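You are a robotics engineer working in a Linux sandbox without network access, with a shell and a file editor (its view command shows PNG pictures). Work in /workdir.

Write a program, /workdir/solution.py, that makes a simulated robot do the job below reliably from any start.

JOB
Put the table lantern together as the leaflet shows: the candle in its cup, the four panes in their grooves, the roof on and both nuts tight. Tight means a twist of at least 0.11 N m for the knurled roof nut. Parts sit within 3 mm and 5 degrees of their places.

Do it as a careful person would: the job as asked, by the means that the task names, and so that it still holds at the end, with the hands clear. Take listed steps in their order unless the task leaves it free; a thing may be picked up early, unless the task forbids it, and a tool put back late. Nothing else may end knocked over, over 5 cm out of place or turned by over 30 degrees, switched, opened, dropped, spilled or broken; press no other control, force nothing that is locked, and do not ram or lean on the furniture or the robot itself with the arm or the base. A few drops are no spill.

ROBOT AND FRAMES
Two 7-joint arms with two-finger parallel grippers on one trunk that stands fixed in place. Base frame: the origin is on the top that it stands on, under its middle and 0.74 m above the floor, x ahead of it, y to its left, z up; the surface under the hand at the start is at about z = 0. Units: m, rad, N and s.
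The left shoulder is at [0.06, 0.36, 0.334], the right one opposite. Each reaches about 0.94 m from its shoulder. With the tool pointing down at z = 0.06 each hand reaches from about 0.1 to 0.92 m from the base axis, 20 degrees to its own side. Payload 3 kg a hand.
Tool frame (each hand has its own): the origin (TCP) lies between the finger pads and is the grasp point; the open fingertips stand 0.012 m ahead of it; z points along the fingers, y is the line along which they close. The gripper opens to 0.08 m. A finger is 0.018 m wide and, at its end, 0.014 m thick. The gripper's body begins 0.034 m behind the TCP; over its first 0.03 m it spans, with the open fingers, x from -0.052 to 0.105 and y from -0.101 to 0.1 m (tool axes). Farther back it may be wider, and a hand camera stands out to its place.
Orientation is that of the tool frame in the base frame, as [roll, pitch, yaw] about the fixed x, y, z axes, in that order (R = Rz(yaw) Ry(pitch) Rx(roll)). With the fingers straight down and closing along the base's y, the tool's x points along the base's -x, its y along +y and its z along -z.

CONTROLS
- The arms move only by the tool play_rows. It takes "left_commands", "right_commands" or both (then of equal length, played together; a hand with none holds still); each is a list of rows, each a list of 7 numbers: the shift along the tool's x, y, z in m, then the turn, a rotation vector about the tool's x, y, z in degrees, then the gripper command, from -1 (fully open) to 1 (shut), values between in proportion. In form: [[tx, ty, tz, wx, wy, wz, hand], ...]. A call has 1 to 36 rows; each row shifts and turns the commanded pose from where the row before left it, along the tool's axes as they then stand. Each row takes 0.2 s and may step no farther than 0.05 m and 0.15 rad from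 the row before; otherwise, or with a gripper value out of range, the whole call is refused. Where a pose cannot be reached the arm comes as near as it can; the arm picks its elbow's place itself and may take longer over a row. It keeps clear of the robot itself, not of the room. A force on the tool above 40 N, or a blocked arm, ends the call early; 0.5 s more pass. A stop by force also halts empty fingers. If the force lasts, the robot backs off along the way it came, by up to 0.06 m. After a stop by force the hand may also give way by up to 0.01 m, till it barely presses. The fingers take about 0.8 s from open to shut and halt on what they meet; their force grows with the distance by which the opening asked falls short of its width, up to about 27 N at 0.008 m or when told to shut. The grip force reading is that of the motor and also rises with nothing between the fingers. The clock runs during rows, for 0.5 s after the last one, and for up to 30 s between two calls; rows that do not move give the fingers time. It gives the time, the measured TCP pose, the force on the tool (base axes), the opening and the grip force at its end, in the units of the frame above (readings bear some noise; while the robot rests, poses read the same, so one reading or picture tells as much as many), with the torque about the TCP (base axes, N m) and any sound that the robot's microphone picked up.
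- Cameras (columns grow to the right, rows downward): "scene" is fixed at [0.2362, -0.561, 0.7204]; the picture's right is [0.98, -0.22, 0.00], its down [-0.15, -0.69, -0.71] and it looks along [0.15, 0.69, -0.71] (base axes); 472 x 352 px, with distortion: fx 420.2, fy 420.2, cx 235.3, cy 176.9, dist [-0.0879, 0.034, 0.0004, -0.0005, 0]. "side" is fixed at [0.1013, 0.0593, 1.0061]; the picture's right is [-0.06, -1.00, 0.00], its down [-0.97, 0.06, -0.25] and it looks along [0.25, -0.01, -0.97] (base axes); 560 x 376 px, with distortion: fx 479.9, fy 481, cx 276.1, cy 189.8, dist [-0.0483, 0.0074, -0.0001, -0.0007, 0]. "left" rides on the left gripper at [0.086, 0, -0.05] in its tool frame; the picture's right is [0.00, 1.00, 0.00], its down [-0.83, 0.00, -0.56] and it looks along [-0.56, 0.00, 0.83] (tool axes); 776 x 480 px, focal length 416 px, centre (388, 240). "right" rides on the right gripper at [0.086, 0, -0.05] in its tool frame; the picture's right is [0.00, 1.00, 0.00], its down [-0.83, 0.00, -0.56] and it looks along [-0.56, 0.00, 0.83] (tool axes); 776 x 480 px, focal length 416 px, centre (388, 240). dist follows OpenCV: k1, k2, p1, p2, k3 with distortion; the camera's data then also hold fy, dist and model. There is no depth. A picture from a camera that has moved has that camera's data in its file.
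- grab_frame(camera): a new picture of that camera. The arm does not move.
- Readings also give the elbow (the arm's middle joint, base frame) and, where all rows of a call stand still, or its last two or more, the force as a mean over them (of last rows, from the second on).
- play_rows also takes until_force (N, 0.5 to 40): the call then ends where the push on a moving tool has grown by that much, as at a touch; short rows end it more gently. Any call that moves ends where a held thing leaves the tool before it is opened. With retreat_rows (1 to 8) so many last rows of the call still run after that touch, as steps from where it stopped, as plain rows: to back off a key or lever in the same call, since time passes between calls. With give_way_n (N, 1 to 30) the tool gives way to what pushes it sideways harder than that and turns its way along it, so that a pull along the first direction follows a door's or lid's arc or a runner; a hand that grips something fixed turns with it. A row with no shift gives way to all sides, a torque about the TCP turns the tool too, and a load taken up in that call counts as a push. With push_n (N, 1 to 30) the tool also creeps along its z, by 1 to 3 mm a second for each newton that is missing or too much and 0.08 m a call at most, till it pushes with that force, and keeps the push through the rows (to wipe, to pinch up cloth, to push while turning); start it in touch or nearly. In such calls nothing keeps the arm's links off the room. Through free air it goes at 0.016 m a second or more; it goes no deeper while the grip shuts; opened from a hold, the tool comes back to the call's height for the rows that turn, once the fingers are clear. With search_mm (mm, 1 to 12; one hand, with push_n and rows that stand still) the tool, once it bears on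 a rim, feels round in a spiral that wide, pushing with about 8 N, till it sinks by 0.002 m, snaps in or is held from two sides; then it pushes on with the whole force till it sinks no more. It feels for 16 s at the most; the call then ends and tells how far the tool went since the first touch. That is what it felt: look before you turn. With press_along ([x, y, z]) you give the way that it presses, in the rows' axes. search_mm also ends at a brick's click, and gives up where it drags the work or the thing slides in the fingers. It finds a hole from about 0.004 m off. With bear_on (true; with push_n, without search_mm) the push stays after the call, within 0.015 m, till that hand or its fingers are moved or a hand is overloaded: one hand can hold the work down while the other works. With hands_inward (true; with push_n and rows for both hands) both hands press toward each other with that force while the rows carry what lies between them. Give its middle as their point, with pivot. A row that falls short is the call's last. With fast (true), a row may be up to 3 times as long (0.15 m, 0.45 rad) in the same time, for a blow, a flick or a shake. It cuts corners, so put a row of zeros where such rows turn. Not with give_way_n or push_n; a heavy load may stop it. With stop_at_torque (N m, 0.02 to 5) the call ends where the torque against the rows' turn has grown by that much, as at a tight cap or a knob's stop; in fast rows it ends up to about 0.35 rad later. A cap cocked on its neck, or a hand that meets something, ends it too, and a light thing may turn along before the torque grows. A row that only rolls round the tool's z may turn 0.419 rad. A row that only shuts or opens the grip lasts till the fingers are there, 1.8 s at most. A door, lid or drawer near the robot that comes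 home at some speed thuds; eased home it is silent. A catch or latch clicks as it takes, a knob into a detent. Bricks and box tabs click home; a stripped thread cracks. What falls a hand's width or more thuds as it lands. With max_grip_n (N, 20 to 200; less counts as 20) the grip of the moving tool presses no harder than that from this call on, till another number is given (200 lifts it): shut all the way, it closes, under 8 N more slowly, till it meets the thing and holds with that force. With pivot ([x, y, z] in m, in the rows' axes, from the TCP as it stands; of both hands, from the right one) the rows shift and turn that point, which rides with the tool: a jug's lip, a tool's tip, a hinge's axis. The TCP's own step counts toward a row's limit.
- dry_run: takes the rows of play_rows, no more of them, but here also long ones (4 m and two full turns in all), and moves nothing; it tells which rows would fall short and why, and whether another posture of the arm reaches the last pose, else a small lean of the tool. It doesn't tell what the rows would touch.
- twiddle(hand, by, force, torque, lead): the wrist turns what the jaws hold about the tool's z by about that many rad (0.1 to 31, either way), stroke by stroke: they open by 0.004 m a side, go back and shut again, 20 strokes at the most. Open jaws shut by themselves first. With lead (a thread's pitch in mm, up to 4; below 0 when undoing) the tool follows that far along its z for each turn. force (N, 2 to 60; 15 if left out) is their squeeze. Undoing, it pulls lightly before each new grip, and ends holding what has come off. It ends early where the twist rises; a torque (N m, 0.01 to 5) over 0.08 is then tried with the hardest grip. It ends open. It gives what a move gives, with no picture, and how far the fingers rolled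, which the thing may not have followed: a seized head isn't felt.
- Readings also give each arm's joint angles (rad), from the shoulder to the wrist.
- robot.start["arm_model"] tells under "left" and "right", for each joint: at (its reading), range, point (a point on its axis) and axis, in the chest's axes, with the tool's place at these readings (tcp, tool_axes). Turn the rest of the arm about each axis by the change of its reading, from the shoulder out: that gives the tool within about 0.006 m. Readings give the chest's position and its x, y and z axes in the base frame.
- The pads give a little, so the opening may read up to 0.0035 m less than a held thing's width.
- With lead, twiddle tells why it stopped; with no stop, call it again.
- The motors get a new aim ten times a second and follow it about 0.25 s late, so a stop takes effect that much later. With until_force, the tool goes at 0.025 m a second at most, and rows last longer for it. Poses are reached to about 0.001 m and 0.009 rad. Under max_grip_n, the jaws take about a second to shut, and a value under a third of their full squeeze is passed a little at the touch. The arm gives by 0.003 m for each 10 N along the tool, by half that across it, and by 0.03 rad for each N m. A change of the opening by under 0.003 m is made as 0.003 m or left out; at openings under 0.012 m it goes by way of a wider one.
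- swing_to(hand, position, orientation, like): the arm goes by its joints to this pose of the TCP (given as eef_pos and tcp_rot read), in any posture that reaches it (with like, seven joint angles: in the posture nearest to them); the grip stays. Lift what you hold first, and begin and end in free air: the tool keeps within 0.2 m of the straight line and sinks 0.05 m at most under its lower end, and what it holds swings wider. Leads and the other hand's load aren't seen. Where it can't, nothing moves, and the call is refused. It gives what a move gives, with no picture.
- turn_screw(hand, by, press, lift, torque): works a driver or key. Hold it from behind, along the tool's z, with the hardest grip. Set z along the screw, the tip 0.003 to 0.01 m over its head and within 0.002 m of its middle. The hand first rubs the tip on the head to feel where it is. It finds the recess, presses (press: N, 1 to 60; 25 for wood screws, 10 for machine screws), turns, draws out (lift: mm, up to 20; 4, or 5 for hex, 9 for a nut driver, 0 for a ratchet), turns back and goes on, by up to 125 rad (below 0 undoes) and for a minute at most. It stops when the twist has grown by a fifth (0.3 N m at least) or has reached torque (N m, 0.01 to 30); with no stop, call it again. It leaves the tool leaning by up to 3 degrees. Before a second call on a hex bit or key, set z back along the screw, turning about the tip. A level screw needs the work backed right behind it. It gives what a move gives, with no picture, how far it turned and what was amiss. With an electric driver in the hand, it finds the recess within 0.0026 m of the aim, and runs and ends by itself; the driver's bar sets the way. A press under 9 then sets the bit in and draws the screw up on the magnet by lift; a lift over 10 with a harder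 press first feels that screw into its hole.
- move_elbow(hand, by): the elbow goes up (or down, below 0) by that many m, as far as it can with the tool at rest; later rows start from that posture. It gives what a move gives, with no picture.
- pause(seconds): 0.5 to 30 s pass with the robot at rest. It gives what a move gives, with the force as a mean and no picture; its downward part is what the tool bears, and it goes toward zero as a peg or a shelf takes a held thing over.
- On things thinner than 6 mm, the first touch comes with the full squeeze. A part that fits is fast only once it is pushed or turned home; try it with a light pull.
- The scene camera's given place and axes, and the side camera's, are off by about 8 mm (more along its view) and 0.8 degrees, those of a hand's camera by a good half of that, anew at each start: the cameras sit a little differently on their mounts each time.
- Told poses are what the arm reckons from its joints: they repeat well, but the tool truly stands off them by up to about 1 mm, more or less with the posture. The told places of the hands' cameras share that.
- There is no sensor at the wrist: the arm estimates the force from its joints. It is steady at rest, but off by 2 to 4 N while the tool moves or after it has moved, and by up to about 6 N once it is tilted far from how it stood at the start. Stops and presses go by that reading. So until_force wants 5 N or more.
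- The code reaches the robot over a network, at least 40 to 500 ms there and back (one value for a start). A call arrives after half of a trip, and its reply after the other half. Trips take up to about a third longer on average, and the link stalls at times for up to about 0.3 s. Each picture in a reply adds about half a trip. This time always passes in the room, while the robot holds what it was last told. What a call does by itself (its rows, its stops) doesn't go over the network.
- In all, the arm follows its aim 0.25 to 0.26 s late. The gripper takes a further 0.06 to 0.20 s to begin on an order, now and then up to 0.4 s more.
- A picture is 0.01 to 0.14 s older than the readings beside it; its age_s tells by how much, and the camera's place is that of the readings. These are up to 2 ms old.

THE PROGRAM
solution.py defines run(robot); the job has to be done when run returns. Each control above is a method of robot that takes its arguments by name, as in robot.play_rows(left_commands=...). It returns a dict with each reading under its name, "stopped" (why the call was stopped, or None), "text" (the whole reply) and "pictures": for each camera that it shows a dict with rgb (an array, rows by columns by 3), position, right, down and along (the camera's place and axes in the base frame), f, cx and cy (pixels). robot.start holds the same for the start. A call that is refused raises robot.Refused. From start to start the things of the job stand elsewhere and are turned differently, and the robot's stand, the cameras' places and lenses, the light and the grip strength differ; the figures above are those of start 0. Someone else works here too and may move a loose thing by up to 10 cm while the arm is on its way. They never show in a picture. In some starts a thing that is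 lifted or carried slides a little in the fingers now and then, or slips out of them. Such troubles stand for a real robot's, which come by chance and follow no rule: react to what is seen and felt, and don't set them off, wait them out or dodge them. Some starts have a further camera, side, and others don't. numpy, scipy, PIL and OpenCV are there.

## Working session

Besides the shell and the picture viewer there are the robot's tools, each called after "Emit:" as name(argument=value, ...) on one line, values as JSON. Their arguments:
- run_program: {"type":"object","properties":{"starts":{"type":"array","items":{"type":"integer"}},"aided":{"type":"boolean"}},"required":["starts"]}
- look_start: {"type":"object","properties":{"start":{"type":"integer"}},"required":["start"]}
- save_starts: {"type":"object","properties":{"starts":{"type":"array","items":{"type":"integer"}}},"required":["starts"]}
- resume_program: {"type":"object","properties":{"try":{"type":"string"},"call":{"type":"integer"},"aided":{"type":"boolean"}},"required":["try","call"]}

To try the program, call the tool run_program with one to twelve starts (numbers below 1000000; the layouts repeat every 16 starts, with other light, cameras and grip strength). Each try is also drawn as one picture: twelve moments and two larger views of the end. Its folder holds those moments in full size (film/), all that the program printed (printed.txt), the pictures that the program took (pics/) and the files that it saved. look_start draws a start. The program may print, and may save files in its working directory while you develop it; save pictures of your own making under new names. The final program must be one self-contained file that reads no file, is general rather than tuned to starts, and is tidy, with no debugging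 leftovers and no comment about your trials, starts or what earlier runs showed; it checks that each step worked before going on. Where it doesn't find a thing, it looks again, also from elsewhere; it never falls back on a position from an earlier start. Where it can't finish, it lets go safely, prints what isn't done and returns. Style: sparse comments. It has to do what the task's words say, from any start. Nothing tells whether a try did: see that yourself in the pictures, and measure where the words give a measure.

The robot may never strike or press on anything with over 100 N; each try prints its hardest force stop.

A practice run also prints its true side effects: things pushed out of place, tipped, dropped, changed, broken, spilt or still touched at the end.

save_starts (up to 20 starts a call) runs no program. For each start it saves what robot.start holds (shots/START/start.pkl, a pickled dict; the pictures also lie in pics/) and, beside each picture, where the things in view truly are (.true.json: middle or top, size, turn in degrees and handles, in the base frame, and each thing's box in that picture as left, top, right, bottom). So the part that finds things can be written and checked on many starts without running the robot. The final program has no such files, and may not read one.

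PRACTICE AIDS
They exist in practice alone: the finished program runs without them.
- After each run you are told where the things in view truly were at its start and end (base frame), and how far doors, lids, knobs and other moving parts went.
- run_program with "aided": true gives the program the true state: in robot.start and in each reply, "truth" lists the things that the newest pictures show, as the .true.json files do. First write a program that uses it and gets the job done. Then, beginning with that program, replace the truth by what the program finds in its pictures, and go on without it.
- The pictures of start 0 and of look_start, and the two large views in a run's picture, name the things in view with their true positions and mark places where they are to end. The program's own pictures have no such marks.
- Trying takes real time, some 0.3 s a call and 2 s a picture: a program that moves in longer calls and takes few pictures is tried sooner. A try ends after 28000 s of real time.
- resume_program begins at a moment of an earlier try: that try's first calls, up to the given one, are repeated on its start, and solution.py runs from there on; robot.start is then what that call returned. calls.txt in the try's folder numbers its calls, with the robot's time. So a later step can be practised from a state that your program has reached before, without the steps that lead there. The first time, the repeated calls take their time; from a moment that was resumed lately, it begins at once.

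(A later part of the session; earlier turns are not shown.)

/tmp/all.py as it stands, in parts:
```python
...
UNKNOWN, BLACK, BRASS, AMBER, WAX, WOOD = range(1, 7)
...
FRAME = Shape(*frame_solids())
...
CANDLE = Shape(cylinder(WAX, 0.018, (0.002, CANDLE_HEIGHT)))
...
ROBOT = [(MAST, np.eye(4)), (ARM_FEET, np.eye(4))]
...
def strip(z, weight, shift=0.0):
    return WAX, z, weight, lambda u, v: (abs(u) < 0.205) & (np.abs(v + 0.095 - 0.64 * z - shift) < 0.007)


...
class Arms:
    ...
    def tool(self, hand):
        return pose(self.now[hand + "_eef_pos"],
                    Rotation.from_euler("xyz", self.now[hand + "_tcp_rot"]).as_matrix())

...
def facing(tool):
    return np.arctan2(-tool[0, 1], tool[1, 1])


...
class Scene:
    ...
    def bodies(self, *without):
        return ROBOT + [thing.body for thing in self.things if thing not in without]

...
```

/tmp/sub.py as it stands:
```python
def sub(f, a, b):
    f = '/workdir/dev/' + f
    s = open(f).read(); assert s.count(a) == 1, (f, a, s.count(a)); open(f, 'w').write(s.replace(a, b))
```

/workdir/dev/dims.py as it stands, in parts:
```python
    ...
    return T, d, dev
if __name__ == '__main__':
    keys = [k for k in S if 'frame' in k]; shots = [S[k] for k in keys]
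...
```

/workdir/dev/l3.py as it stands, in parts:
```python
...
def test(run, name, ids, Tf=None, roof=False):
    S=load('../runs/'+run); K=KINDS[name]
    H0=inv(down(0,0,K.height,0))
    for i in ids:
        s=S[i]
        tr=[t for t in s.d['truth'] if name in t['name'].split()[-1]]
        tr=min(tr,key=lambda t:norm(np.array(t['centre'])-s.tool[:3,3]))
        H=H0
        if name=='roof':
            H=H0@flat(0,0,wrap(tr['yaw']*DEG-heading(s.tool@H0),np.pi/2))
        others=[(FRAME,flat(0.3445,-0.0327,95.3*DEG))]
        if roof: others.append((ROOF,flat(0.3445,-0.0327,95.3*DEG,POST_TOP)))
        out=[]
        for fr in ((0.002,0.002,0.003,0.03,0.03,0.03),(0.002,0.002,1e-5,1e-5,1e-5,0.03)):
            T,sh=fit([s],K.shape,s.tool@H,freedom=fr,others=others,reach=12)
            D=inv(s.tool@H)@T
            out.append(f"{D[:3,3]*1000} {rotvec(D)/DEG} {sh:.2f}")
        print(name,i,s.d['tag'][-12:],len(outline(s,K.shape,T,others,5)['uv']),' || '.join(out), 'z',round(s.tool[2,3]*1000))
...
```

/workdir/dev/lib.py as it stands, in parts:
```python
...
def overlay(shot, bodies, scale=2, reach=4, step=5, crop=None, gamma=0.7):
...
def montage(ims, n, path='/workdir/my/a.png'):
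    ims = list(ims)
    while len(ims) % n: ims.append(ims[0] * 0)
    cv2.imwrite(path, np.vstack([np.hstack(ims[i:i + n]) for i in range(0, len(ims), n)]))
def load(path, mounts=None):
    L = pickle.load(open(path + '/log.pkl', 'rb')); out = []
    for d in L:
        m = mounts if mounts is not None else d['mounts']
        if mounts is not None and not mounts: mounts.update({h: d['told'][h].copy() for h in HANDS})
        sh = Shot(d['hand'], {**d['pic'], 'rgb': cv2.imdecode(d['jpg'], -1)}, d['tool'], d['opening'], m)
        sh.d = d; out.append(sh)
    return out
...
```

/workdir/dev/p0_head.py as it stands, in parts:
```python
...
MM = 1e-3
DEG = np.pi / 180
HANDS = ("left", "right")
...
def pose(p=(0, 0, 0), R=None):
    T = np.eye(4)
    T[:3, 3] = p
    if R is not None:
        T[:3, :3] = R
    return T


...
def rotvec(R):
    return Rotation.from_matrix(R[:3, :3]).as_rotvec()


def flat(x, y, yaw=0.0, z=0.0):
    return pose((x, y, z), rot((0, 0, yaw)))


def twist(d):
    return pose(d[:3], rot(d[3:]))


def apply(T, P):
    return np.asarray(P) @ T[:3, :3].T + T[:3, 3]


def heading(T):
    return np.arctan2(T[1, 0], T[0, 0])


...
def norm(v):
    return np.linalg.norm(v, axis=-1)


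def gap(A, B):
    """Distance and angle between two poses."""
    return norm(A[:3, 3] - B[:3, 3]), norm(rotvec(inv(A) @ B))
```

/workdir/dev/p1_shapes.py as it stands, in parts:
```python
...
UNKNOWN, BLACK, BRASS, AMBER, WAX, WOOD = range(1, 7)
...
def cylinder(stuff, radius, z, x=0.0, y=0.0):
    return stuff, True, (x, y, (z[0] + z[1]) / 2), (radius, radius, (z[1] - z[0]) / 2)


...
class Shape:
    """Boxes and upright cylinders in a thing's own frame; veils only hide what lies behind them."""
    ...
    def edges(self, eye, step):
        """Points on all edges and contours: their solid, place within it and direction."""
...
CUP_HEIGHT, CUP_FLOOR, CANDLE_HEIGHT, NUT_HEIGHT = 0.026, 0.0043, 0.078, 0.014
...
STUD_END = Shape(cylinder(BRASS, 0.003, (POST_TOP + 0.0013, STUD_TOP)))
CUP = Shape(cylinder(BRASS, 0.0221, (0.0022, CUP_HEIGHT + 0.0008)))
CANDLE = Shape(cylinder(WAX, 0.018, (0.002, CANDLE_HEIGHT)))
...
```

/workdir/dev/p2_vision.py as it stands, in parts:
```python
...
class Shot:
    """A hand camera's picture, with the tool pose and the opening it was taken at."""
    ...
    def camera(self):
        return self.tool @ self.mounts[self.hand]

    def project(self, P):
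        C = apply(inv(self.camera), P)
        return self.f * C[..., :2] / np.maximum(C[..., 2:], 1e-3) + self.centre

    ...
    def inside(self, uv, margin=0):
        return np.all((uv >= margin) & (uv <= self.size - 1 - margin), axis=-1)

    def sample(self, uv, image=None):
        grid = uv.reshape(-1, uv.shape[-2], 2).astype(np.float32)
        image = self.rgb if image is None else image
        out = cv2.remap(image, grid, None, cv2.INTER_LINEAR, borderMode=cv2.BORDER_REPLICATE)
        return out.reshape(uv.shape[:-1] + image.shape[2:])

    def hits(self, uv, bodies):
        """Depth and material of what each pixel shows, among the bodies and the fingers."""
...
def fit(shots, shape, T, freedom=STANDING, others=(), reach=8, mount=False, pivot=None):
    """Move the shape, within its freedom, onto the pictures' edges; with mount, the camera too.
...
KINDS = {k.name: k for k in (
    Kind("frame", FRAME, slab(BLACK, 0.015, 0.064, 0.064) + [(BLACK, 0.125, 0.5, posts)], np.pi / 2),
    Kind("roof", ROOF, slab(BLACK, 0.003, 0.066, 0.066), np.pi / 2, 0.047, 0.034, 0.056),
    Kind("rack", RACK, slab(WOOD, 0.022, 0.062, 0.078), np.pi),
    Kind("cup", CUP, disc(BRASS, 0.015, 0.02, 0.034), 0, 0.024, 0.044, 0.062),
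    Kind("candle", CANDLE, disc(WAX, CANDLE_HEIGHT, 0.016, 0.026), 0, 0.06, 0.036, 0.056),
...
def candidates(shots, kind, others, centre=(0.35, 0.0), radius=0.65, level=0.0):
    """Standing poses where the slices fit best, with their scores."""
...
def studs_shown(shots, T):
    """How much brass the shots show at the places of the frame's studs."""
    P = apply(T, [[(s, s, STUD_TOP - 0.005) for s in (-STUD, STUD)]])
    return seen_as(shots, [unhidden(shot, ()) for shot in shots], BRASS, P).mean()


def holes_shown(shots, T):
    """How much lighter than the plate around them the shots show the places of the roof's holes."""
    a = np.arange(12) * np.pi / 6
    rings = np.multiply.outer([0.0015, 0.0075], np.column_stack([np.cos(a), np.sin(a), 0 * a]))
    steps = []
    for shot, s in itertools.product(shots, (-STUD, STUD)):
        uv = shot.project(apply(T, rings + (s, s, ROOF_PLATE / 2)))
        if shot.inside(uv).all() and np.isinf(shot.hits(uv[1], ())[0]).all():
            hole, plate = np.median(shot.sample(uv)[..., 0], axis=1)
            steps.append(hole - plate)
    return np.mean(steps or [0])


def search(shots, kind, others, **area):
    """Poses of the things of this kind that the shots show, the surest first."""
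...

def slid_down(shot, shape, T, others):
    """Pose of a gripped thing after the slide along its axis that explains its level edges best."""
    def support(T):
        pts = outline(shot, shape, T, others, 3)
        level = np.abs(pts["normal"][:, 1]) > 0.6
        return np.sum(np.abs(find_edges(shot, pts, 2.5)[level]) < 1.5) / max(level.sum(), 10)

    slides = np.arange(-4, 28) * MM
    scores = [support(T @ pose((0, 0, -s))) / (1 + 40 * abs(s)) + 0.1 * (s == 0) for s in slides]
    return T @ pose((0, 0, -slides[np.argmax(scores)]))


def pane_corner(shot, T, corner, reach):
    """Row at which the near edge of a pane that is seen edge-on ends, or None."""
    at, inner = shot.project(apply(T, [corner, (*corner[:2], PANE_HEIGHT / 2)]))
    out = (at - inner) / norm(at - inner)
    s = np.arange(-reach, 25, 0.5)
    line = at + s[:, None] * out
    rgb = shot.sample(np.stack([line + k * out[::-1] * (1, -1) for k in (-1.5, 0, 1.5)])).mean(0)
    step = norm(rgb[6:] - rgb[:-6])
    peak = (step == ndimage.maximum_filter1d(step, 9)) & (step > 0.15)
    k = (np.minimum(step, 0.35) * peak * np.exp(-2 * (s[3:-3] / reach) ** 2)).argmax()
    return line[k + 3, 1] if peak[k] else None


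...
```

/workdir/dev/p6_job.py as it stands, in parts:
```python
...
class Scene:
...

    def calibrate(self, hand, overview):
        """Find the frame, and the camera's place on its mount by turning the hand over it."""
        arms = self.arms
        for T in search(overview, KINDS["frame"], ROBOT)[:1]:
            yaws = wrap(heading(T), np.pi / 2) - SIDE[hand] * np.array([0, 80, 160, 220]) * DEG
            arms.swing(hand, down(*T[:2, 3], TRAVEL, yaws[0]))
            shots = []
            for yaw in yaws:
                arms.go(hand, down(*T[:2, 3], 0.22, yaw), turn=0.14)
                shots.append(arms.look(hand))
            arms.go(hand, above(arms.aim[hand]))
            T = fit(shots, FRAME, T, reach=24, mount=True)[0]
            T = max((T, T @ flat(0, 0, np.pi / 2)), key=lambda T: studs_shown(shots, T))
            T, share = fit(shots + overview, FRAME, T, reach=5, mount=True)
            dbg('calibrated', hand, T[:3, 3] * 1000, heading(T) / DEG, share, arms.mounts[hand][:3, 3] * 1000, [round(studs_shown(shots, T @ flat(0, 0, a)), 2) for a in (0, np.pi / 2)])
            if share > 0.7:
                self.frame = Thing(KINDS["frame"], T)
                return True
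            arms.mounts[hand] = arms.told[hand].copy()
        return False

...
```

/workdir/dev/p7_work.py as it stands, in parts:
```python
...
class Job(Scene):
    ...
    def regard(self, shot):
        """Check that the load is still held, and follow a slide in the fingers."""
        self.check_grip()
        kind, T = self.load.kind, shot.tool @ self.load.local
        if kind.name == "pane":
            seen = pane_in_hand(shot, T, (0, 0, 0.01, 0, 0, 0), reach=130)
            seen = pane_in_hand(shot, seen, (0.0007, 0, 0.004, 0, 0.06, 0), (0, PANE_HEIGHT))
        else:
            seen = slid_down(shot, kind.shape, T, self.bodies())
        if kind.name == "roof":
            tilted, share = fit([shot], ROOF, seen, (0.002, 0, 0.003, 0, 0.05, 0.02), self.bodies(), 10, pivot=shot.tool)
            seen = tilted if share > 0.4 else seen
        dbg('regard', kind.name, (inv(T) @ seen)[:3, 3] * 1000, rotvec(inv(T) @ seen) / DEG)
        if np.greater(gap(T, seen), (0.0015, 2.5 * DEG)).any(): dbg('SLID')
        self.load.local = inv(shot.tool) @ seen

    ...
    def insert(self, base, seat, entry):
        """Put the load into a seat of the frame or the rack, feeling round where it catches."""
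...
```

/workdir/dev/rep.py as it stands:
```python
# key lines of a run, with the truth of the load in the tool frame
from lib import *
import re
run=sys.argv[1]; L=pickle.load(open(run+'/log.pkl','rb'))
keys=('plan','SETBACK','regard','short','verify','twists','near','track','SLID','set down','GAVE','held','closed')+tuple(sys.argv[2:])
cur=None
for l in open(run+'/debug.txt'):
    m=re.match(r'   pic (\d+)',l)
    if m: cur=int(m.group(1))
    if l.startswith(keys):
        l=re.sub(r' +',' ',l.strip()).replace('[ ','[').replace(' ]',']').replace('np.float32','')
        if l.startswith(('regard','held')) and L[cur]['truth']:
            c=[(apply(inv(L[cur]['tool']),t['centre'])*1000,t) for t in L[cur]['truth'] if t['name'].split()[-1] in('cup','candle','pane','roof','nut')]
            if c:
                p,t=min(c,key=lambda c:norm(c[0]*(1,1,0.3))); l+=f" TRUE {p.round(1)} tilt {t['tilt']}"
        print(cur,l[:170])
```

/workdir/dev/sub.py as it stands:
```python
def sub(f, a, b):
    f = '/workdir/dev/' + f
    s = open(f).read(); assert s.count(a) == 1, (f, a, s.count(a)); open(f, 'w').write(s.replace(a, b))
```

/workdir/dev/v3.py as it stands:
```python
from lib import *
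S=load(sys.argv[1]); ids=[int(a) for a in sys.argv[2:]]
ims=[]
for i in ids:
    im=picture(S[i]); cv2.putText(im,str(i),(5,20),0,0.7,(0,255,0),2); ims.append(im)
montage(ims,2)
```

```bash
cd /workdir && python3 - <<'E'
import sys; sys.path.insert(0,'/tmp')
from sub import sub
sub('p6_job.py', """        for T in search(overview, KINDS["frame"], ROBOT)[:1]:
""", """        for T in [T for T, score in candidates(overview, KINDS["frame"], ROBOT)[:2] if score > 0.85]:
""")
sub('p6_job.py', """            T = fit(shots, FRAME, T, reach=24, mount=True)[0]
            T = max((T, T @ flat(0, 0, np.pi / 2)), key=lambda T: studs_shown(shots, T))
            T, share = fit(shots + overview, FRAME, T, reach=5, mount=True)
""", """            T, share = fit(shots + overview, FRAME, circled(shots, T), reach=5, mount=True)
""")
sub('p2_vision.py', '''def holes_shown(''', '''def circled(shots, T):
    """Pose of the frame in shots from around it. The error that turns with the hand goes to the mount."""
    J, seen = [1e-3 * np.eye(4)], [1e-3 * np.r_[T[:2, 3], 0, 0]]
    for shot in shots:
        for S, _ in candidates([shot], KINDS["frame"], ROBOT, T[:2, 3], 0.05)[:1]:
            J.append(np.hstack([np.eye(2), -shot.tool[:2, :2]]))
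            seen.append(S[:2, 3])
    x, y, *error = np.linalg.lstsq(np.vstack(J), np.concatenate(seen), rcond=None)[0]
    shots[0].mounts[shots[0].hand][:2, 3] += error
    T = fit(shots, FRAME, flat(x, y, heading(T)), reach=16, mount=True)[0]
    return max((T, T @ flat(0, 0, np.pi / 2)), key=lambda T: studs_shown(shots, T))


def holes_shown(''')
E
cat > dev/l19.py <<'E'
# calibration under larger mount errors
from lib import *
rng=np.random.default_rng(1)
for run in sys.argv[1:]:
    L=pickle.load(open(run+'/log.pkl','rb'))
    for hand in HANDS:
        cal=[i for i,d in enumerate(L) if d['tag'].endswith('calibrate') and d['hand']==hand][:4]
        if not cal: continue
        m={}
        S=[Shot(hand,{**d['pic'],'rgb':cv2.imdecode(d['jpg'],-1)},d['tool'],d['opening'],m) for d in L[cal[0]-2:cal[0]+4]]
        out=[]
        for k in range(4):
            m[hand]=L[0]['told'][hand]@twist(rng.normal(size=6)*np.repeat([0.005,0.009],3)*(k>0))
            c=candidates(S[:2],KINDS['frame'],ROBOT)
            T,share=fit(S[2:]+S[:2],FRAME,circled(S[2:],c[0][0]),reach=5,mount=True)
            if k==0: T0,m0=T,m[hand].copy(); D=inv(L[0]['told'][hand])@m0; out.append(f'{D[:3,3]*1000} {rotvec(D)/DEG}')
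            out.append(f'{c[0][1]:.2f}/{c[1][1]:.2f} s{share:.2f} d{gap(T,T0)[0]*1000:.1f} m{gap(m0,m[hand])[0]*1000:.1f}')
        print(run[5:],hand[0],*out,sep=' | ')
E
(python3 dev/l19.py runs/030_start{29,2,23} runs/028_start27 > /tmp/a.txt & python3 dev/l19.py runs/030_start{24,28} runs/025_start[14] >/tmp/b.txt; wait; cat /tmp/a.txt /tmp/b.txt)
```

```text
030_start29 | l | [ 2.74 -3.9  -3.25] [-0.53 -0.18  0.05] | 1.32/1.11 s0.92 d0.0 m0.0 | 1.33/1.11 s0.93 d0.0 m0.0 | 1.32/1.12 s0.92 d0.0 m0.0 | 1.32/1.12 s0.92 d0.0 m0.0
030_start29 | r | [-3.23 -3.13 -0.11] [-0.17 -0.86  0.18] | 1.31/1.11 s0.94 d0.0 m0.0 | 1.32/1.04 s0.94 d0.0 m0.0 | 1.31/1.10 s0.94 d0.0 m0.0 | 1.32/1.08 s0.94 d0.0 m0.0
030_start2 | l | [ 3.45 -2.68 -1.76] [-0.31  0.26  0.3 ] | 1.31/1.17 s0.94 d0.0 m0.0 | 1.30/1.16 s0.94 d0.0 m0.0 | 1.32/1.15 s0.94 d0.0 m0.0 | 1.32/1.13 s0.94 d0.0 m0.0
030_start2 | r | [-1.81  1.47  4.49] [0.47 0.19 0.07] | 1.32/1.11 s0.95 d0.0 m0.0 | 1.31/1.12 s0.95 d0.0 m0.0 | 1.33/1.12 s0.95 d0.0 m0.0 | 1.33/1.11 s0.95 d0.0 m0.0
030_start23 | l | [-2.23  3.01 -0.65] [-0.    0.67  0.52] | 1.25/1.11 s0.88 d0.0 m0.0 | 1.24/1.07 s0.88 d0.0 m0.0 | 1.22/1.12 s0.88 d0.0 m0.0 | 1.23/1.11 s0.88 d0.0 m0.0
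030_start23 | r | [-1.69  1.58 -0.8 ] [ 0.23  0.02 -0.16] | 1.21/1.12 s0.92 d0.0 m0.0 | 1.20/1.12 s0.92 d0.0 m0.0 | 1.21/1.12 s0.92 d0.0 m0.0 | 1.22/1.10 s0.92 d0.0 m0.0
028_start27 | l | [ -0.79  -5.   -11.66] [-0.14  0.05  0.28] | 1.31/1.09 s0.91 d0.0 m0.0 | 1.32/1.11 s0.91 d0.0 m0.0 | 1.33/1.12 s0.91 d0.0 m0.0 | 1.29/1.09 s0.91 d0.0 m0.0
028_start27 | r | [-0.05  4.77 -2.48] [-0.02 -0.07 -0.15] | 1.30/1.12 s0.97 d0.0 m0.0 | 1.30/1.13 s0.97 d0.0 m0.0 | 1.33/1.13 s0.97 d0.0 m0.0 | 1.32/1.13 s0.97 d0.0 m0.0
030_start24 | l | [ 0.25 -5.1   1.57] [ 0.2  -0.64 -0.03] | 1.32/1.11 s0.94 d0.0 m0.0 | 1.31/1.11 s0.94 d0.0 m0.0 | 1.33/1.13 s0.94 d0.0 m0.0 | 1.32/1.11 s0.94 d0.0 m0.0
030_start24 | r | [-3.36  0.08 -4.13] [-0.13  0.14 -0.04] | 1.33/1.12 s0.93 d0.0 m0.0 | 1.33/1.13 s0.93 d0.0 m0.0 | 1.32/1.11 s0.93 d0.0 m0.0 | 1.33/1.12 s0.93 d0.0 m0.0
030_start28 | l | [ 4.25 -1.11 -7.37] [-0.01  0.03  0.26] | 1.34/1.11 s0.92 d0.0 m0.0 | 1.30/1.10 s0.92 d0.0 m0.0 | 1.36/1.12 s0.92 d0.0 m0.0 | 1.35/1.12 s0.92 d0.0 m0.0
030_start28 | r | [-6.84  0.01  0.86] [0.21 0.16 0.41] | 1.32/1.10 s0.95 d0.0 m0.0 | 1.29/1.11 s0.95 d0.0 m0.0 | 1.32/1.10 s0.95 d0.0 m0.0 | 1.30/1.08 s0.95 d0.0 m0.0
025_start1 | l | [2.1  0.51 0.61] [-0.28  0.13 -0.19] | 1.34/1.12 s0.93 d0.0 m0.0 | 1.33/1.12 s0.93 d0.0 m0.0 | 1.33/1.12 s0.93 d0.0 m0.0 | 1.31/1.12 s0.93 d0.0 m0.0
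025_start1 | r | [ 3.32 -2.54  4.81] [0.06 0.35 0.41] | 1.31/1.11 s0.94 d0.0 m0.0 | 1.31/1.12 s0.94 d0.0 m0.0 | 1.28/1.11 s0.94 d0.0 m0.0 | 1.31/1.12 s0.94 d0.0 m0.0
025_start4 | l | [-2.41 -0.36  2.34] [0.11 0.23 0.37] | 1.31/1.11 s0.94 d0.0 m0.0 | 1.29/1.11 s0.94 d0.0 m0.0 | 1.30/1.11 s0.94 d0.0 m0.0 | 1.32/1.11 s0.94 d0.0 m0.0
025_start4 | r | [-1.15 -2.6   2.6 ] [0.15 0.1  0.55] | 1.31/1.13 s0.93 d0.0 m0.0 | 1.32/1.14 s0.93 d0.0 m0.0 | 1.30/1.13 s0.93 d0.0 m0.0 | 1.32/1.14 s0.93 d0.0 m0.0
```

```bash
cd /workdir && cat > dev/sum.py <<'E'
# one short line per part of a run
import re,sys
for run in sys.argv[1:]:
    print('==',run); line=''; strokes=0
    for l in open(run+'/debug.txt'):
        l=re.sub(r' +',' ',l.strip()).replace('[ ','[').replace(' ]',']')
        v=lambda k=0:[float(x) for x in re.findall(r'\[([^\]]*)\]',l)[k].split()]
        if l.startswith('calibrated'): line+=f" cal {float(re.search(r'] \S+ (\S+) ',l).group(1)):.2f}"
        if l.startswith('found'): line+=' '+l.split()[1][:3]
        if l.startswith('plan'):
            print(line); w=l.split(); line=f'{w[1]} {w[3][0]} {w[2]} f{w[-2]} L{w[-1]}:'
        if l.startswith('near frame'): line+=' nf(%.1f,%.1f;%s)'%(*v()[:2],l.split()[-1])
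        elif l.startswith('near'): line+=' n(%.1f,%.1f;%s)'%(*v()[:2],l.split()[-1])
        if l.startswith('regard'): last=l
        if l.startswith('SLID'): line+=' SLID'+last.split(' ',2)[2]
        if l.startswith('short'): line+=' sh(%.1f,%.1f,%.1f)'%tuple(v())
        if l.startswith('verify'): line+=' v'+l.split()[-2]
        if l.startswith('track') and float(l.split()[-1])<0.7: line+=f' tr-{l.split()[1]}{l.split()[-1]}'
        if l.startswith('no reach'): line+='x'
        if l.startswith('turned'): strokes+=1
        if l.startswith('twists'): line+=' tw%d(%.2f,%.1f)'%(strokes-6,max(v()),max(v(1))-min(v(1))); strokes=0
        if l.startswith(('SETBACK','GAVE','set down')): line+=' <'+l+'>'
    print(line)
E
python3 --version; sed -i "s/line+=f\" cal {float(re.search(r'] \\\\S+ (\\\\S+) ',l).group(1)):.2f}\"/line+=' cal %.2f'%float(re.search(r'] \\\\S+ (\\\\S+) ',l).group(1))/" dev/sum.py; python3 dev/sum.py runs/030_start{2,23,24,28}
```

```text
Python 3.13.15
== runs/030_start2
 cal 0.94 cal 0.95 lea rac roo can cup nut nut
cup r 3.05 f-35 L0: n(-0.2,-0.1;0.99) nf(0.5,0.1;0.65) SLID[0. 0. 2.] [0. 0. -0.] sh(0.7,0.3,7.2) SLID[-0. 0. -2.] [0. -0. 0.] nf(0.7,0.1;0.66) SLID[-0. 0. 2.] [0. -0. -0.] sh(0.5,0.1,2.8) SLID[0. 0. -2.] [0. -0. -0.] nf(0.5,-0.1;0.83) SLID[-0. 0. 2.] [0. -0. 0.] sh(1.4,0.1,2.9) SLID[-0. 0. -2.] [0. 0. 0.] nf(0.4,-0.3;0.73) SLID[-0. -0. -6.] [0. 0. 0.] sh(0.3,0.2,0.2) v0.7
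candle r 0.53 f-115 L0: n(1.0,0.6;0.56) nf(0.3,-0.2;0.85) sh(-0.6,0.2,-0.1) v1.0
pane l 1.61 f-106 L0: n(0.4,0.6;0.63) nf(-0.2,0.5;1.0) sh(0.6,-1.3,-0.4) v0.91
pane l 1.15 f-105 L0: n(0.1,0.5;0.88) nf(-0.1,0.4;0.91) sh(0.4,-1.8,-0.7) v0.94
pane l 2.59 f-105 L0: n(0.2,1.1;0.94) SLID[-1.38 0. -0.6] [0. 0.72 -0.] nf(0.4,0.0;0.79) sh(-1.4,-0.5,-0.5) v0.97
pane l 3.95 f-105 L0: n(0.3,0.3;0.97) nf(0.2,-0.0;0.89) sh(-0.5,-0.9,0.1) v0.98
roof l 0.23 f1 L0: n(0.0,-0.6;0.99) nf(0.0,0.0;0.0) sh(0.5,0.2,1.2) v1.0
nut l 1.61 f-160 L0: n(0.4,0.4;0.99) nf(-0.5,0.0;0.83) sh(0.7,-0.2,0.0) v0.84 n(-1.1,1.4;0.98) tw25(0.49,0.5)
nut l 6.07 f125 L20: n(1.5,-0.4;0.98) SLID[-0. 0. -3.] [0. 0. 0.] nf(1.7,-0.5;0.61) SLID[0. -0. 4.] [-0. 0. -0.] sh(0.1,-0.7,1.2) v0.94 n(1.8,-0.3;0.73) tw26(0.42,0.5)
== runs/030_start23
 cal 0.88 cal 0.92 lea rac roo can cup nut nut
cup l 4.27 f-180 L0: n(-0.2,0.1;0.98) nf(-0.5,0.6;0.66) sh(0.6,-0.6,-0.2) v0.53
candle r 5.41 f-30 L-10:xxxxxxxxxxxxxxxxxxxxxxxxxxxxxxxxxxxxxxx n(1.2,-0.2;0.42) <set down [460. 280. 0.]> sh(1.0,0.8,1.0)
candle l 1.17 f35 L0: n(0.1,-0.5;0.82) nf(-0.8,0.6;0.75) sh(1.0,-0.2,-0.4) v0.97
pane l 0.59 f-83 L0: n(-0.5,-0.0;0.72) nf(-0.1,0.4;0.89) sh(-0.3,-1.4,-0.3) v0.76
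pane l 0.66 f-83 L0: n(0.1,-2.3;0.57) nf(0.3,0.7;0.87) sh(-0.1,0.3,-0.3) v0.81
pane l 1.51 f97 L0: n(-0.3,2.1;0.71) nf(-0.1,0.6;0.8) sh(0.3,-1.0,-0.2) v0.78
pane l 1.64 f-83 L0: n(0.9,-1.1;0.48) nf(-0.3,-0.0;0.89) sh(0.7,-0.5,0.2) v0.93
roof l 0.93 f18 L0:
roof l 0.95 f18 L0: n(0.0,0.0;0.0) <SETBACK the roof isn't under the hand>
roof l 0.94 f-102 L0: tr-roof0.0 <SETBACK the roof has been moved>
roof l 0.13 f-72 L0: n(-1.0,-0.1;0.95) nf(-0.1,0.2;0.73) sh(-0.3,-0.7,0.1) v0.97
nut r 2.38 f-105 L0: n(-0.4,0.6;0.92) nf(0.0,0.2;0.67) sh(0.0,0.1,1.1) v0.7 n(-1.9,-1.1;0.78) tw25(0.31,0.8)
nut l 5.49 f-175 L10: n(-0.0,0.3;0.99) nf(1.5,-0.3;0.84) sh(-0.3,-0.2,3.2) nf(1.6,-0.0;0.92) sh(-0.3,-0.1,0.1) v0.96 n(2.1,2.1;0.7) tw26(0.31,0.5)
== runs/030_start24
 cal 0.94 cal 0.93 lea rac roo can cup nut nut
cup r 1.89 f125 L0: n(1.0,-0.3;0.85) nf(0.5,0.9;0.7) sh(0.6,-0.0,0.2) v0.67
candle r 0.51 f-125 L0: tr-candle0.63 n(0.0,-0.5;0.45) nf(0.6,0.2;0.89) sh(0.1,-0.1,-0.6) v0.93
pane l 1.55 f-106 L0: n(-0.0,1.0;0.78) nf(-0.4,0.3;0.98) sh(0.6,-0.2,0.1) v0.98
pane l 1.05 f-106 L0: n(-0.0,0.6;0.82) nf(0.1,0.6;0.93) sh(-0.1,-0.8,0.1) v0.94
pane l 2.04 f-106 L0: n(0.1,0.9;0.9) nf(0.1,0.1;0.88) sh(-0.4,-0.5,-0.0) v0.98
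pane l 3.26 f-106 L0: n(-0.1,-0.1;0.54) nf(-0.5,0.3;0.92) sh(0.3,-0.0,-0.4) v0.93
roof r 0.95 f132 L0:
roof r 0.15 f42 L0: n(0.2,0.1;1.0) nf(-0.3,0.1;0.53) sh(0.2,0.3,-0.3) v0.96
nut r 1.62 f-90 L0: n(-0.6,0.5;0.97) nf(0.2,-0.1;0.57) sh(0.1,0.5,0.9) v0.86 n(0.2,0.6;0.95) tw25(0.37,0.7)
nut r 1.63 f-165 L0: n(1.1,0.8;0.84) nf(-0.6,-0.0;0.94) sh(0.1,0.2,1.4) v0.89 n(-0.2,1.3;0.99) tw26(0.29,0.5)
== runs/030_start28
 cal 0.92 cal 0.95 lea rac roo can cup nut nut
cup r 2.01 f-50 L0: n(0.0,0.0;0.0) <SETBACK the cup isn't under the hand>
cup r 2.01 f130 L0: tr-cup0.0 <SETBACK the cup has been moved>
cup r 2.01 f5 L0: n(-0.5,0.3;0.94) nf(0.2,0.5;0.8) SLID[-0. 0. 2.] [-0. 0. 0.] sh(-0.1,0.1,1.9) v0.69
candle r 0.66 f-105 L0: tr-candle0.68 n(0.5,0.2;0.55) nf(-0.1,-0.2;0.72) sh(-0.3,0.7,-0.4) v1.0
pane l 1.39 f-89 L0: n(-0.0,0.9;0.84) nf(0.2,0.8;0.97) sh(0.6,-0.7,-0.1) v0.95
pane l 0.59 f-89 L0: n(0.1,0.8;0.76) nf(-0.2,0.4;0.95) sh(0.7,-0.8,-0.6) v0.97
pane l 0.84 f-89 L0: n(-0.4,0.2;0.58) nf(-0.0,0.1;0.85) sh(-0.4,-0.0,0.0) v0.98
pane l 3.26 f-89 L0: n(0.0,-0.8;0.48) nf(-0.2,-0.2;0.86) sh(0.9,-0.2,-0.4) v0.98
roof l 0.43 f-90 L0: tr-frame0.61 n(-0.1,0.2;0.73) nf(-0.2,0.5;0.9) sh(0.2,-0.3,-0.1) v0.99
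nut r 2.45 f105 L0: n(0.6,-0.5;0.95) nf(0.1,0.3;0.79) sh(0.0,0.4,1.2) v0.87 n(-0.4,1.8;1.0) tw25(0.15,0.7)
nut l 4.73 f-115 L0:xxxxxxxxxxxxxxxxxxxxxxxxxxxxxxxxxxxxxxxx <SETBACK the left arm doesn't reach the nut this way>
nut r 5.82 f-145 L20: n(1.0,1.6;0.93) nf(0.6,0.2;0.75) sh(-0.2,-0.1,0.1) v0.94 n(1.4,1.5;0.93) tw26(0.19,0.7)
```

```bash
cd /workdir && python3 dev/rep.py runs/030_start2 | head -32; python3 dev/rep.py runs/030_start28 | sed -n 8,18p; python3 dev/rep.py runs/030_start2 | tail -14
```

```text
11 plan cup 3.05 right [388.75 -184.73 24.] -35 0
12 track cup [387.99 -183.95 0.] 0.0 moved [-0.76 0.78 0.] 0.92
13 near cup [-0.16 -0.15 -0.] 0.99
13 held [-0.04 0. 24.4] TRUE [-0.3  0.2 61.2] tilt 0
14 regard cup [-0. 0. 1.] [0. 0. -0.] TRUE [-0.5 -0.4 11.3] tilt 0
15 track frame [307.32 -73.46 -0.] 94.7 moved [-0.56 0.06 -0.] 0.99
15 regard cup [0. 0. 0.] [-0. -0. 0.] TRUE [-0.1  0.4 11.3] tilt 12
16 near frame [0.45 0.07 0.] 0.65
16 regard cup [0. 0. 2.] [0. 0. -0.] TRUE [-0.2  0.  11.8] tilt 0
16 SLID
16 short by [0.74 0.32 7.2]
18 track frame [307.07 -73.81 0.] 94.66 moved [-0.7 -0.42 -0.] 0.99
18 regard cup [-0. 0. -2.] [0. -0. 0.] TRUE [ 0.2 -0.5 11.2] tilt 12
18 SLID
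19 near frame [0.74 0.1 0.] 0.66
19 regard cup [-0. 0. 2.] [0. -0. -0.] TRUE [-0.3  0.2 11.1] tilt 0
19 SLID
19 short by [0.49 0.05 2.8]
21 track frame [307.36 -73.57 0.] 94.63 moved [-0.45 0.15 -0.] 0.99
21 regard cup [0. 0. -2.] [0. -0. -0.] TRUE [-0.4  0.7 11.3] tilt 12
21 SLID
22 near frame [0.54 -0.14 0.] 0.83
22 regard cup [-0. 0. 2.] [0. -0. 0.] TRUE [-0.8  0.4 11. ] tilt 0
22 SLID
22 short by [1.4 0.13 2.9]
24 track frame [307.18 -73.51 0.] 94.65 moved [-0.72 0.2 -0.] 0.99
24 regard cup [-0. 0. -2.] [0. 0. 0.] TRUE [-0.4  0.6 11.4] tilt 14
24 SLID
25 near frame [0.44 -0.27 -0.] 0.73
25 regard cup [-0. -0. -6.] [0. 0. 0.] TRUE [-0.3 -0.2 16.8] tilt 1
25 SLID
25 short by [0.29 0.21 0.2]
15 SETBACK the cup has been moved
16 plan cup 2.01 right [456.29 -66.18 24.] 5 0
17 track cup [457.69 -66.82 0.] 0.0 moved [1.4 -0.64 -0.] 0.85
18 near cup [-0.47 0.27 -0.] 0.94
18 held [0.18 0. 24.4] TRUE [ 0.2  0.4 60.9] tilt 0
19 regard cup [-0. 0. 0.] [-0. 0. 0.] TRUE [ 0.4 -0.6 11.1] tilt 0
20 track frame [277.77 -70.19 -0.] 95.41 moved [-0.32 0.12 -0.] 1.0
20 regard cup [0. 0. 0.] [-0. 0. -0.] TRUE [ 0.4 -0.4 11.5] tilt 12
21 near frame [0.23 0.51 -0.] 0.8
21 regard cup [-0. 0. 2.] [-0. 0. 0.] TRUE [-0.2 -0.1 10.7] tilt 0
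21 SLID
78 near nut [1.52 -0.36 -0.] 0.98
78 held [2.57 0. 18.21] TRUE [18.7 -0.4 57.9] tilt 0
79 regard nut [0. 0. -0.] [-0. -0. -0.] TRUE [ 0.8  0.2 11.4] tilt 0
80 track frame [305.01 -72.18 0.] 95.03 moved [-4.23 3.13 0.] 0.85
80 regard nut [-0. 0. -3.] [0. 0. 0.] TRUE [ 1.   0.3 11.2] tilt 32
80 SLID
81 near frame [1.68 -0.47 -0.] 0.61
81 regard nut [0. -0. 4.] [-0. 0. -0.] TRUE [ 0.9  0.6 11.8] tilt 0
81 SLID
81 short by [0.06 -0.71 1.2]
82 verify nut [-0.96 0.56 0.] 0.94 50
83 track frame [305.08 -72.49 0.] 94.85 moved [-1.61 0.16 0.] 0.87
84 near nut [1.82 -0.28 0.] 0.73
84 twists [0.05 0.42 0.27 0.18 0.03 0.38] [18.9 18.4 18.4 18.4 18.4 18.9 18.9 18.9 18.9 18.4 18.4 18.4]
```

```bash
cd /workdir && python3 dev/v3.py runs/030_start2 15 16 80 81
```

```text
(no output)
```

View /workdir/my/a.png

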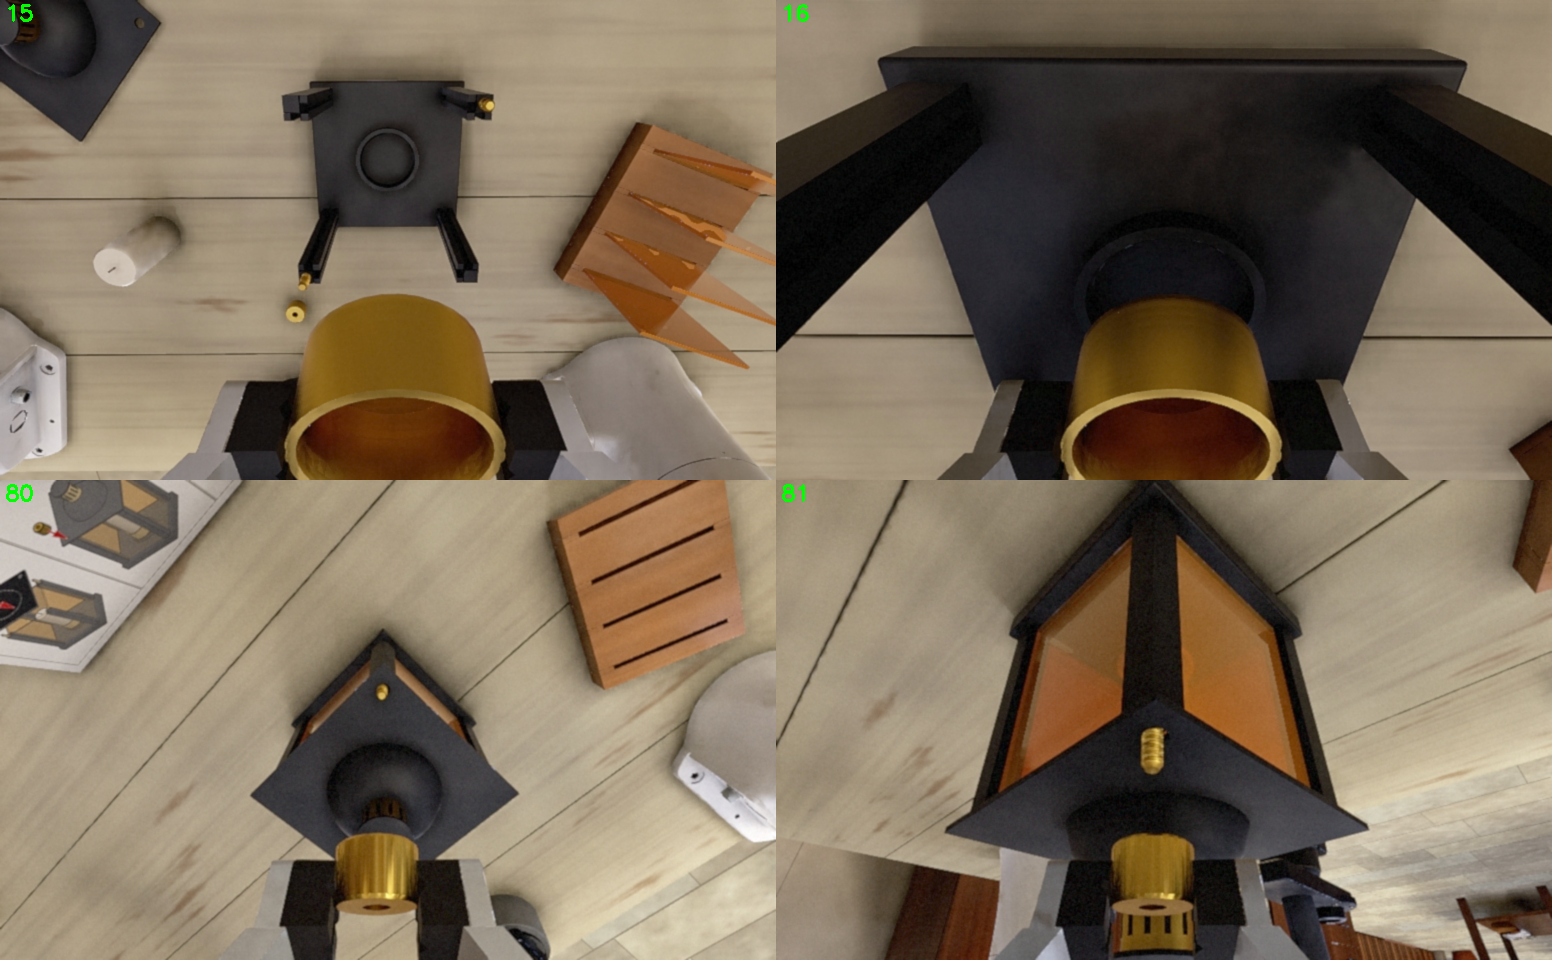

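```bash
cd /workdir && cat > dev/l20.py <<'E'
# slide estimates against truth
from lib import *
import re, lib
def dataset(runs):
    for run in runs:
        L=pickle.load(open(run+'/log.pkl','rb')); cur=None; held=None
        for l in open(run+'/debug.txt'):
            m=re.match(r'   pic (\d+)',l)
            if m: cur=int(m.group(1))
            if l.startswith('plan'): name=l.split()[1]; held=None
            if l.startswith('held') and name in('cup','nut','candle'):
                p=np.array(l[l.index('[')+1:l.index(']')].split(),float)*MM; tool=L[cur]['tool']
                held=inv(tool)@flat(0,0,facing(tool)); held[:3,3]=p
            if held is not None and l.startswith('regard') and L[cur]['truth']:
                d=L[cur]; T=d['tool']@held
                c=[apply(inv(T),t['centre'])*1000-(0,0,{'cup':13,'nut':7,'candle':39}[name]) for t in d['truth'] if t['name'].split()[-1]==name]
                if c: yield run,cur,name,Shot(d['hand'],{**d['pic'],'rgb':cv2.imdecode(d['jpg'],-1)},d['tool'],d['opening'],d['mounts']),T,min(c,key=norm)
if __name__=='__main__':
    R={}
    for run,cur,name,sh,T,c in dataset(sys.argv[1:]):
        e=(inv(T)@slid_down(sh,KINDS[name].shape,T))[2,3]*1000
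        # the same, starting from a belief 4 mm too high
        T4=T@pose((0,0,0.004)); e4=(inv(T)@slid_down(sh,KINDS[name].shape,T4))[2,3]*1000
        R.setdefault(name,[]).append((e-c[2],e4-c[2]))
        if max(abs(e-c[2]),abs(e4-c[2]))>1.6 or abs(c[2])>2: print(run[5:],cur,name,c.round(1),round(e,1),round(e4,1))
    for n,r in R.items(): print(n,len(r),np.median(r,0),np.std(r,0))
E
python3 - <<'E'
import sys,re; sys.path.insert(0,'/tmp')
from sub import sub
s=open('/workdir/dev/p2_vision.py').read()
a=s[s.index('def slid_down'):s.index('def pane_corner')]
sub('p2_vision.py', a, '''def slid_down(shot, shape, T):
    """Pose of a gripped thing after the slide along its axis that explains its level edges best."""
    index, unit, along = shape.edges(apply(inv(T), shot.camera[:3, 3]), 0.001)
    level = (np.abs(along @ T[:3, :3].T @ shot.tool[:3, 1]) > 0.7) & (shape.stuff[index] != UNKNOWN)
    P = (shape.centre[index] + shape.half[index] * unit)[level]

    def support(T):
        W = apply(T, P)
        uv = shot.project(W)
        uv = uv[shot.inside(uv, 4) & (shot.hits(uv, [(shape, T)])[0] > apply(inv(shot.camera), W)[:, 2] - MM)]
        step = norm(np.subtract(*shot.sample(np.stack([uv + (0, 2), uv - (0, 2)])))) if len(uv) else []
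        return np.tanh(np.divide(step, 0.4)).sum() / max(len(uv), 10)

    slides = np.arange(-8, 56) * MM / 2
    scores = [support(T @ pose((0, 0, -s))) / (1 + 20 * abs(s)) + 0.06 * (s == 0) for s in slides]
    return T @ pose((0, 0, -slides[np.argmax(scores)]))


''')
sub('p7_work.py', "slid_down(shot, kind.shape, T, self.bodies())", "slid_down(shot, kind.shape, T)")
sub('p1_shapes.py', "CUP = Shape(cylinder(BRASS, 0.0221, (0.0022, CUP_HEIGHT + 0.0008)))", "CUP = Shape(*(cylinder(BRASS, radius, (0.0022, CUP_HEIGHT + 0.0008)) for radius in (0.0221, 0.0195)))")
E
(python3 dev/l20.py runs/030_start{2,23,24,28} runs/028_start{2,23,27} > /tmp/a.txt & python3 dev/l20.py runs/025_start[1-4] runs/024_start5 runs/027_start2 >/tmp/b.txt; wait; cat /tmp/a.txt /tmp/b.txt)
```

```text
030_start2 25 cup [ 0.2 -0.2 -5.4] -4.0 -4.0
030_start23 23 candle [ 1.1  0.7 -0.6] 2.0 2.0
030_start23 24 candle [0.7 0.  0.1] 2.0 2.0
030_start23 25 candle [ 0.9  0.3 -0.2] 2.5 2.5
030_start24 72 nut [ 0.  -0.4 -0.6] 1.0 1.0
028_start2 23 candle [ 0.7  0.8 -0.4] 0.0 1.5
028_start2 24 candle [ 0.7  0.7 -0.3] 1.0 1.5
028_start27 26 candle [ 0.8 -0.3 -0.2] 1.5 1.5
cup 29 [-0.03  0.05] [0.64 0.71]
candle 19 [1.02 1.2 ] [0.95 0.73]
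nut 26 [0.53 0.63] [0.45 0.43]
024_start5 21 candle [ 0.6 -0.5 -0.2] 2.5 2.5
024_start5 22 candle [ 0.2 -0.  -0.4] 2.5 2.5
027_start2 21 candle [ -0.7   0.1 -21.5] -21.5 -21.5
027_start2 22 candle [ -0.9   0.6 -21.4] -19.5 -19.5
027_start2 24 candle [ -1.1   0.2 -21.7] -21.5 -21.5
027_start2 25 candle [ -0.2  -0.2 -21.6] -19.5 -19.5
027_start2 27 candle [ -1.2   0.2 -25.4] -25.5 -6.0
027_start2 28 candle [ -0.5   0.2 -25.1] -25.5 -17.5
027_start2 30 candle [ -1.2   0.5 -25.5] -26.0 -6.0
027_start2 31 candle [ -1.3   0.6 -24.9] -23.5 -23.5
027_start2 33 candle [ -0.4   0.2 -25.9] -25.5 -6.0
cup 16 [-0.73 -0.73] [0.37 0.37]
candle 19 [0.01 1.21] [1.07 6.77]
nut 16 [0.02 0.41] [0.55 0.52]
```

```bash
cd /workdir && cat > dev/l21.py <<'E'
# candle: model dims against truth
from lib import *
import re
D=[]
for run in sys.argv[1:]:
    L=pickle.load(open(run+'/log.pkl','rb'))
    for l in open(run+'/debug.txt'):
        m=re.match(r'   pic (\d+)',l)
        if m: i=int(m.group(1))
        if l.startswith('near candle') and float(l.split()[-1])>0.2:
            sh=[Shot(d['hand'], {**d['pic'], 'rgb': cv2.imdecode(d['jpg'], -1)}, d['tool'], d['opening'], d['mounts']) for d in L[i-1:i+1]]
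            tr=[t['centre'] for t in L[i]['truth'] if t['name'].endswith('candle')][0]
            D.append((sh,np.array(tr)))
for z0,z1,r in [(2,78,18),(3,78,18),(3,78.5,18),(4,78,18),(3,78,17.7),(3,79,17.7),(2,78,17.5)]:
    C=Shape(cylinder(WAX,r*MM,(z0*MM,z1*MM))); out=[]
    for k in (0,1):
        E=[];R=[]
        for sh,tr in D:
            s=sh[k]; T,share=fit([s],C,flat(*tr[:2]))
            E.append((s.tool[:2,:2].T@(T[:2,3]-tr[:2]))*1000); R.append(share)
        out.append(f'{np.mean(E,0)} sd {np.std(E,0)} share {np.mean(R):.2f} {np.min(R):.2f}')
    print(z0,z1,r,*out,sep=' | ')
montage([overlay(sh[1],[(CANDLE,fit([sh[1]],CANDLE,flat(*tr[:2]))[0])],scale=1.5,crop=(380,400)) for sh,tr in D[:8]],4)
E
python3 dev/l21.py runs/030_start{2,23,24,28} runs/028_start{2,27} runs/025_start[134] runs/024_start5
```

```text
2 | 78 | 18 | [ 0.58 -0.37] sd [0.77 0.5 ] share 0.75 0.63 | [ 0.56 -0.  ] sd [0.4 0.6] share 0.56 0.37
3 | 78 | 18 | [ 0.57 -0.36] sd [0.76 0.5 ] share 0.77 0.63 | [ 0.59 -0.  ] sd [0.41 0.6 ] share 0.57 0.37
3 | 78.5 | 18 | [ 0.73 -0.36] sd [0.77 0.5 ] share 0.74 0.60 | [1.12 0.02] sd [0.42 0.61] share 0.54 0.36
4 | 78 | 18 | [ 0.56 -0.36] sd [0.75 0.49] share 0.77 0.63 | [ 0.62 -0.  ] sd [0.4 0.6] share 0.57 0.38
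3 | 78 | 17.7 | [ 0.26 -0.43] sd [0.74 0.47] share 0.86 0.73 | [ 0.5  -0.12] sd [0.63 0.61] share 0.53 0.38
3 | 79 | 17.7 | [ 0.52 -0.42] sd [0.73 0.48] share 0.84 0.73 | [ 1.69 -0.05] sd [0.51 0.57] share 0.56 0.38
2 | 78 | 17.5 | [ 0.06 -0.44] sd [0.75 0.5 ] share 0.86 0.76 | [ 0.09 -0.15] sd [0.59 0.72] share 0.48 0.38
```

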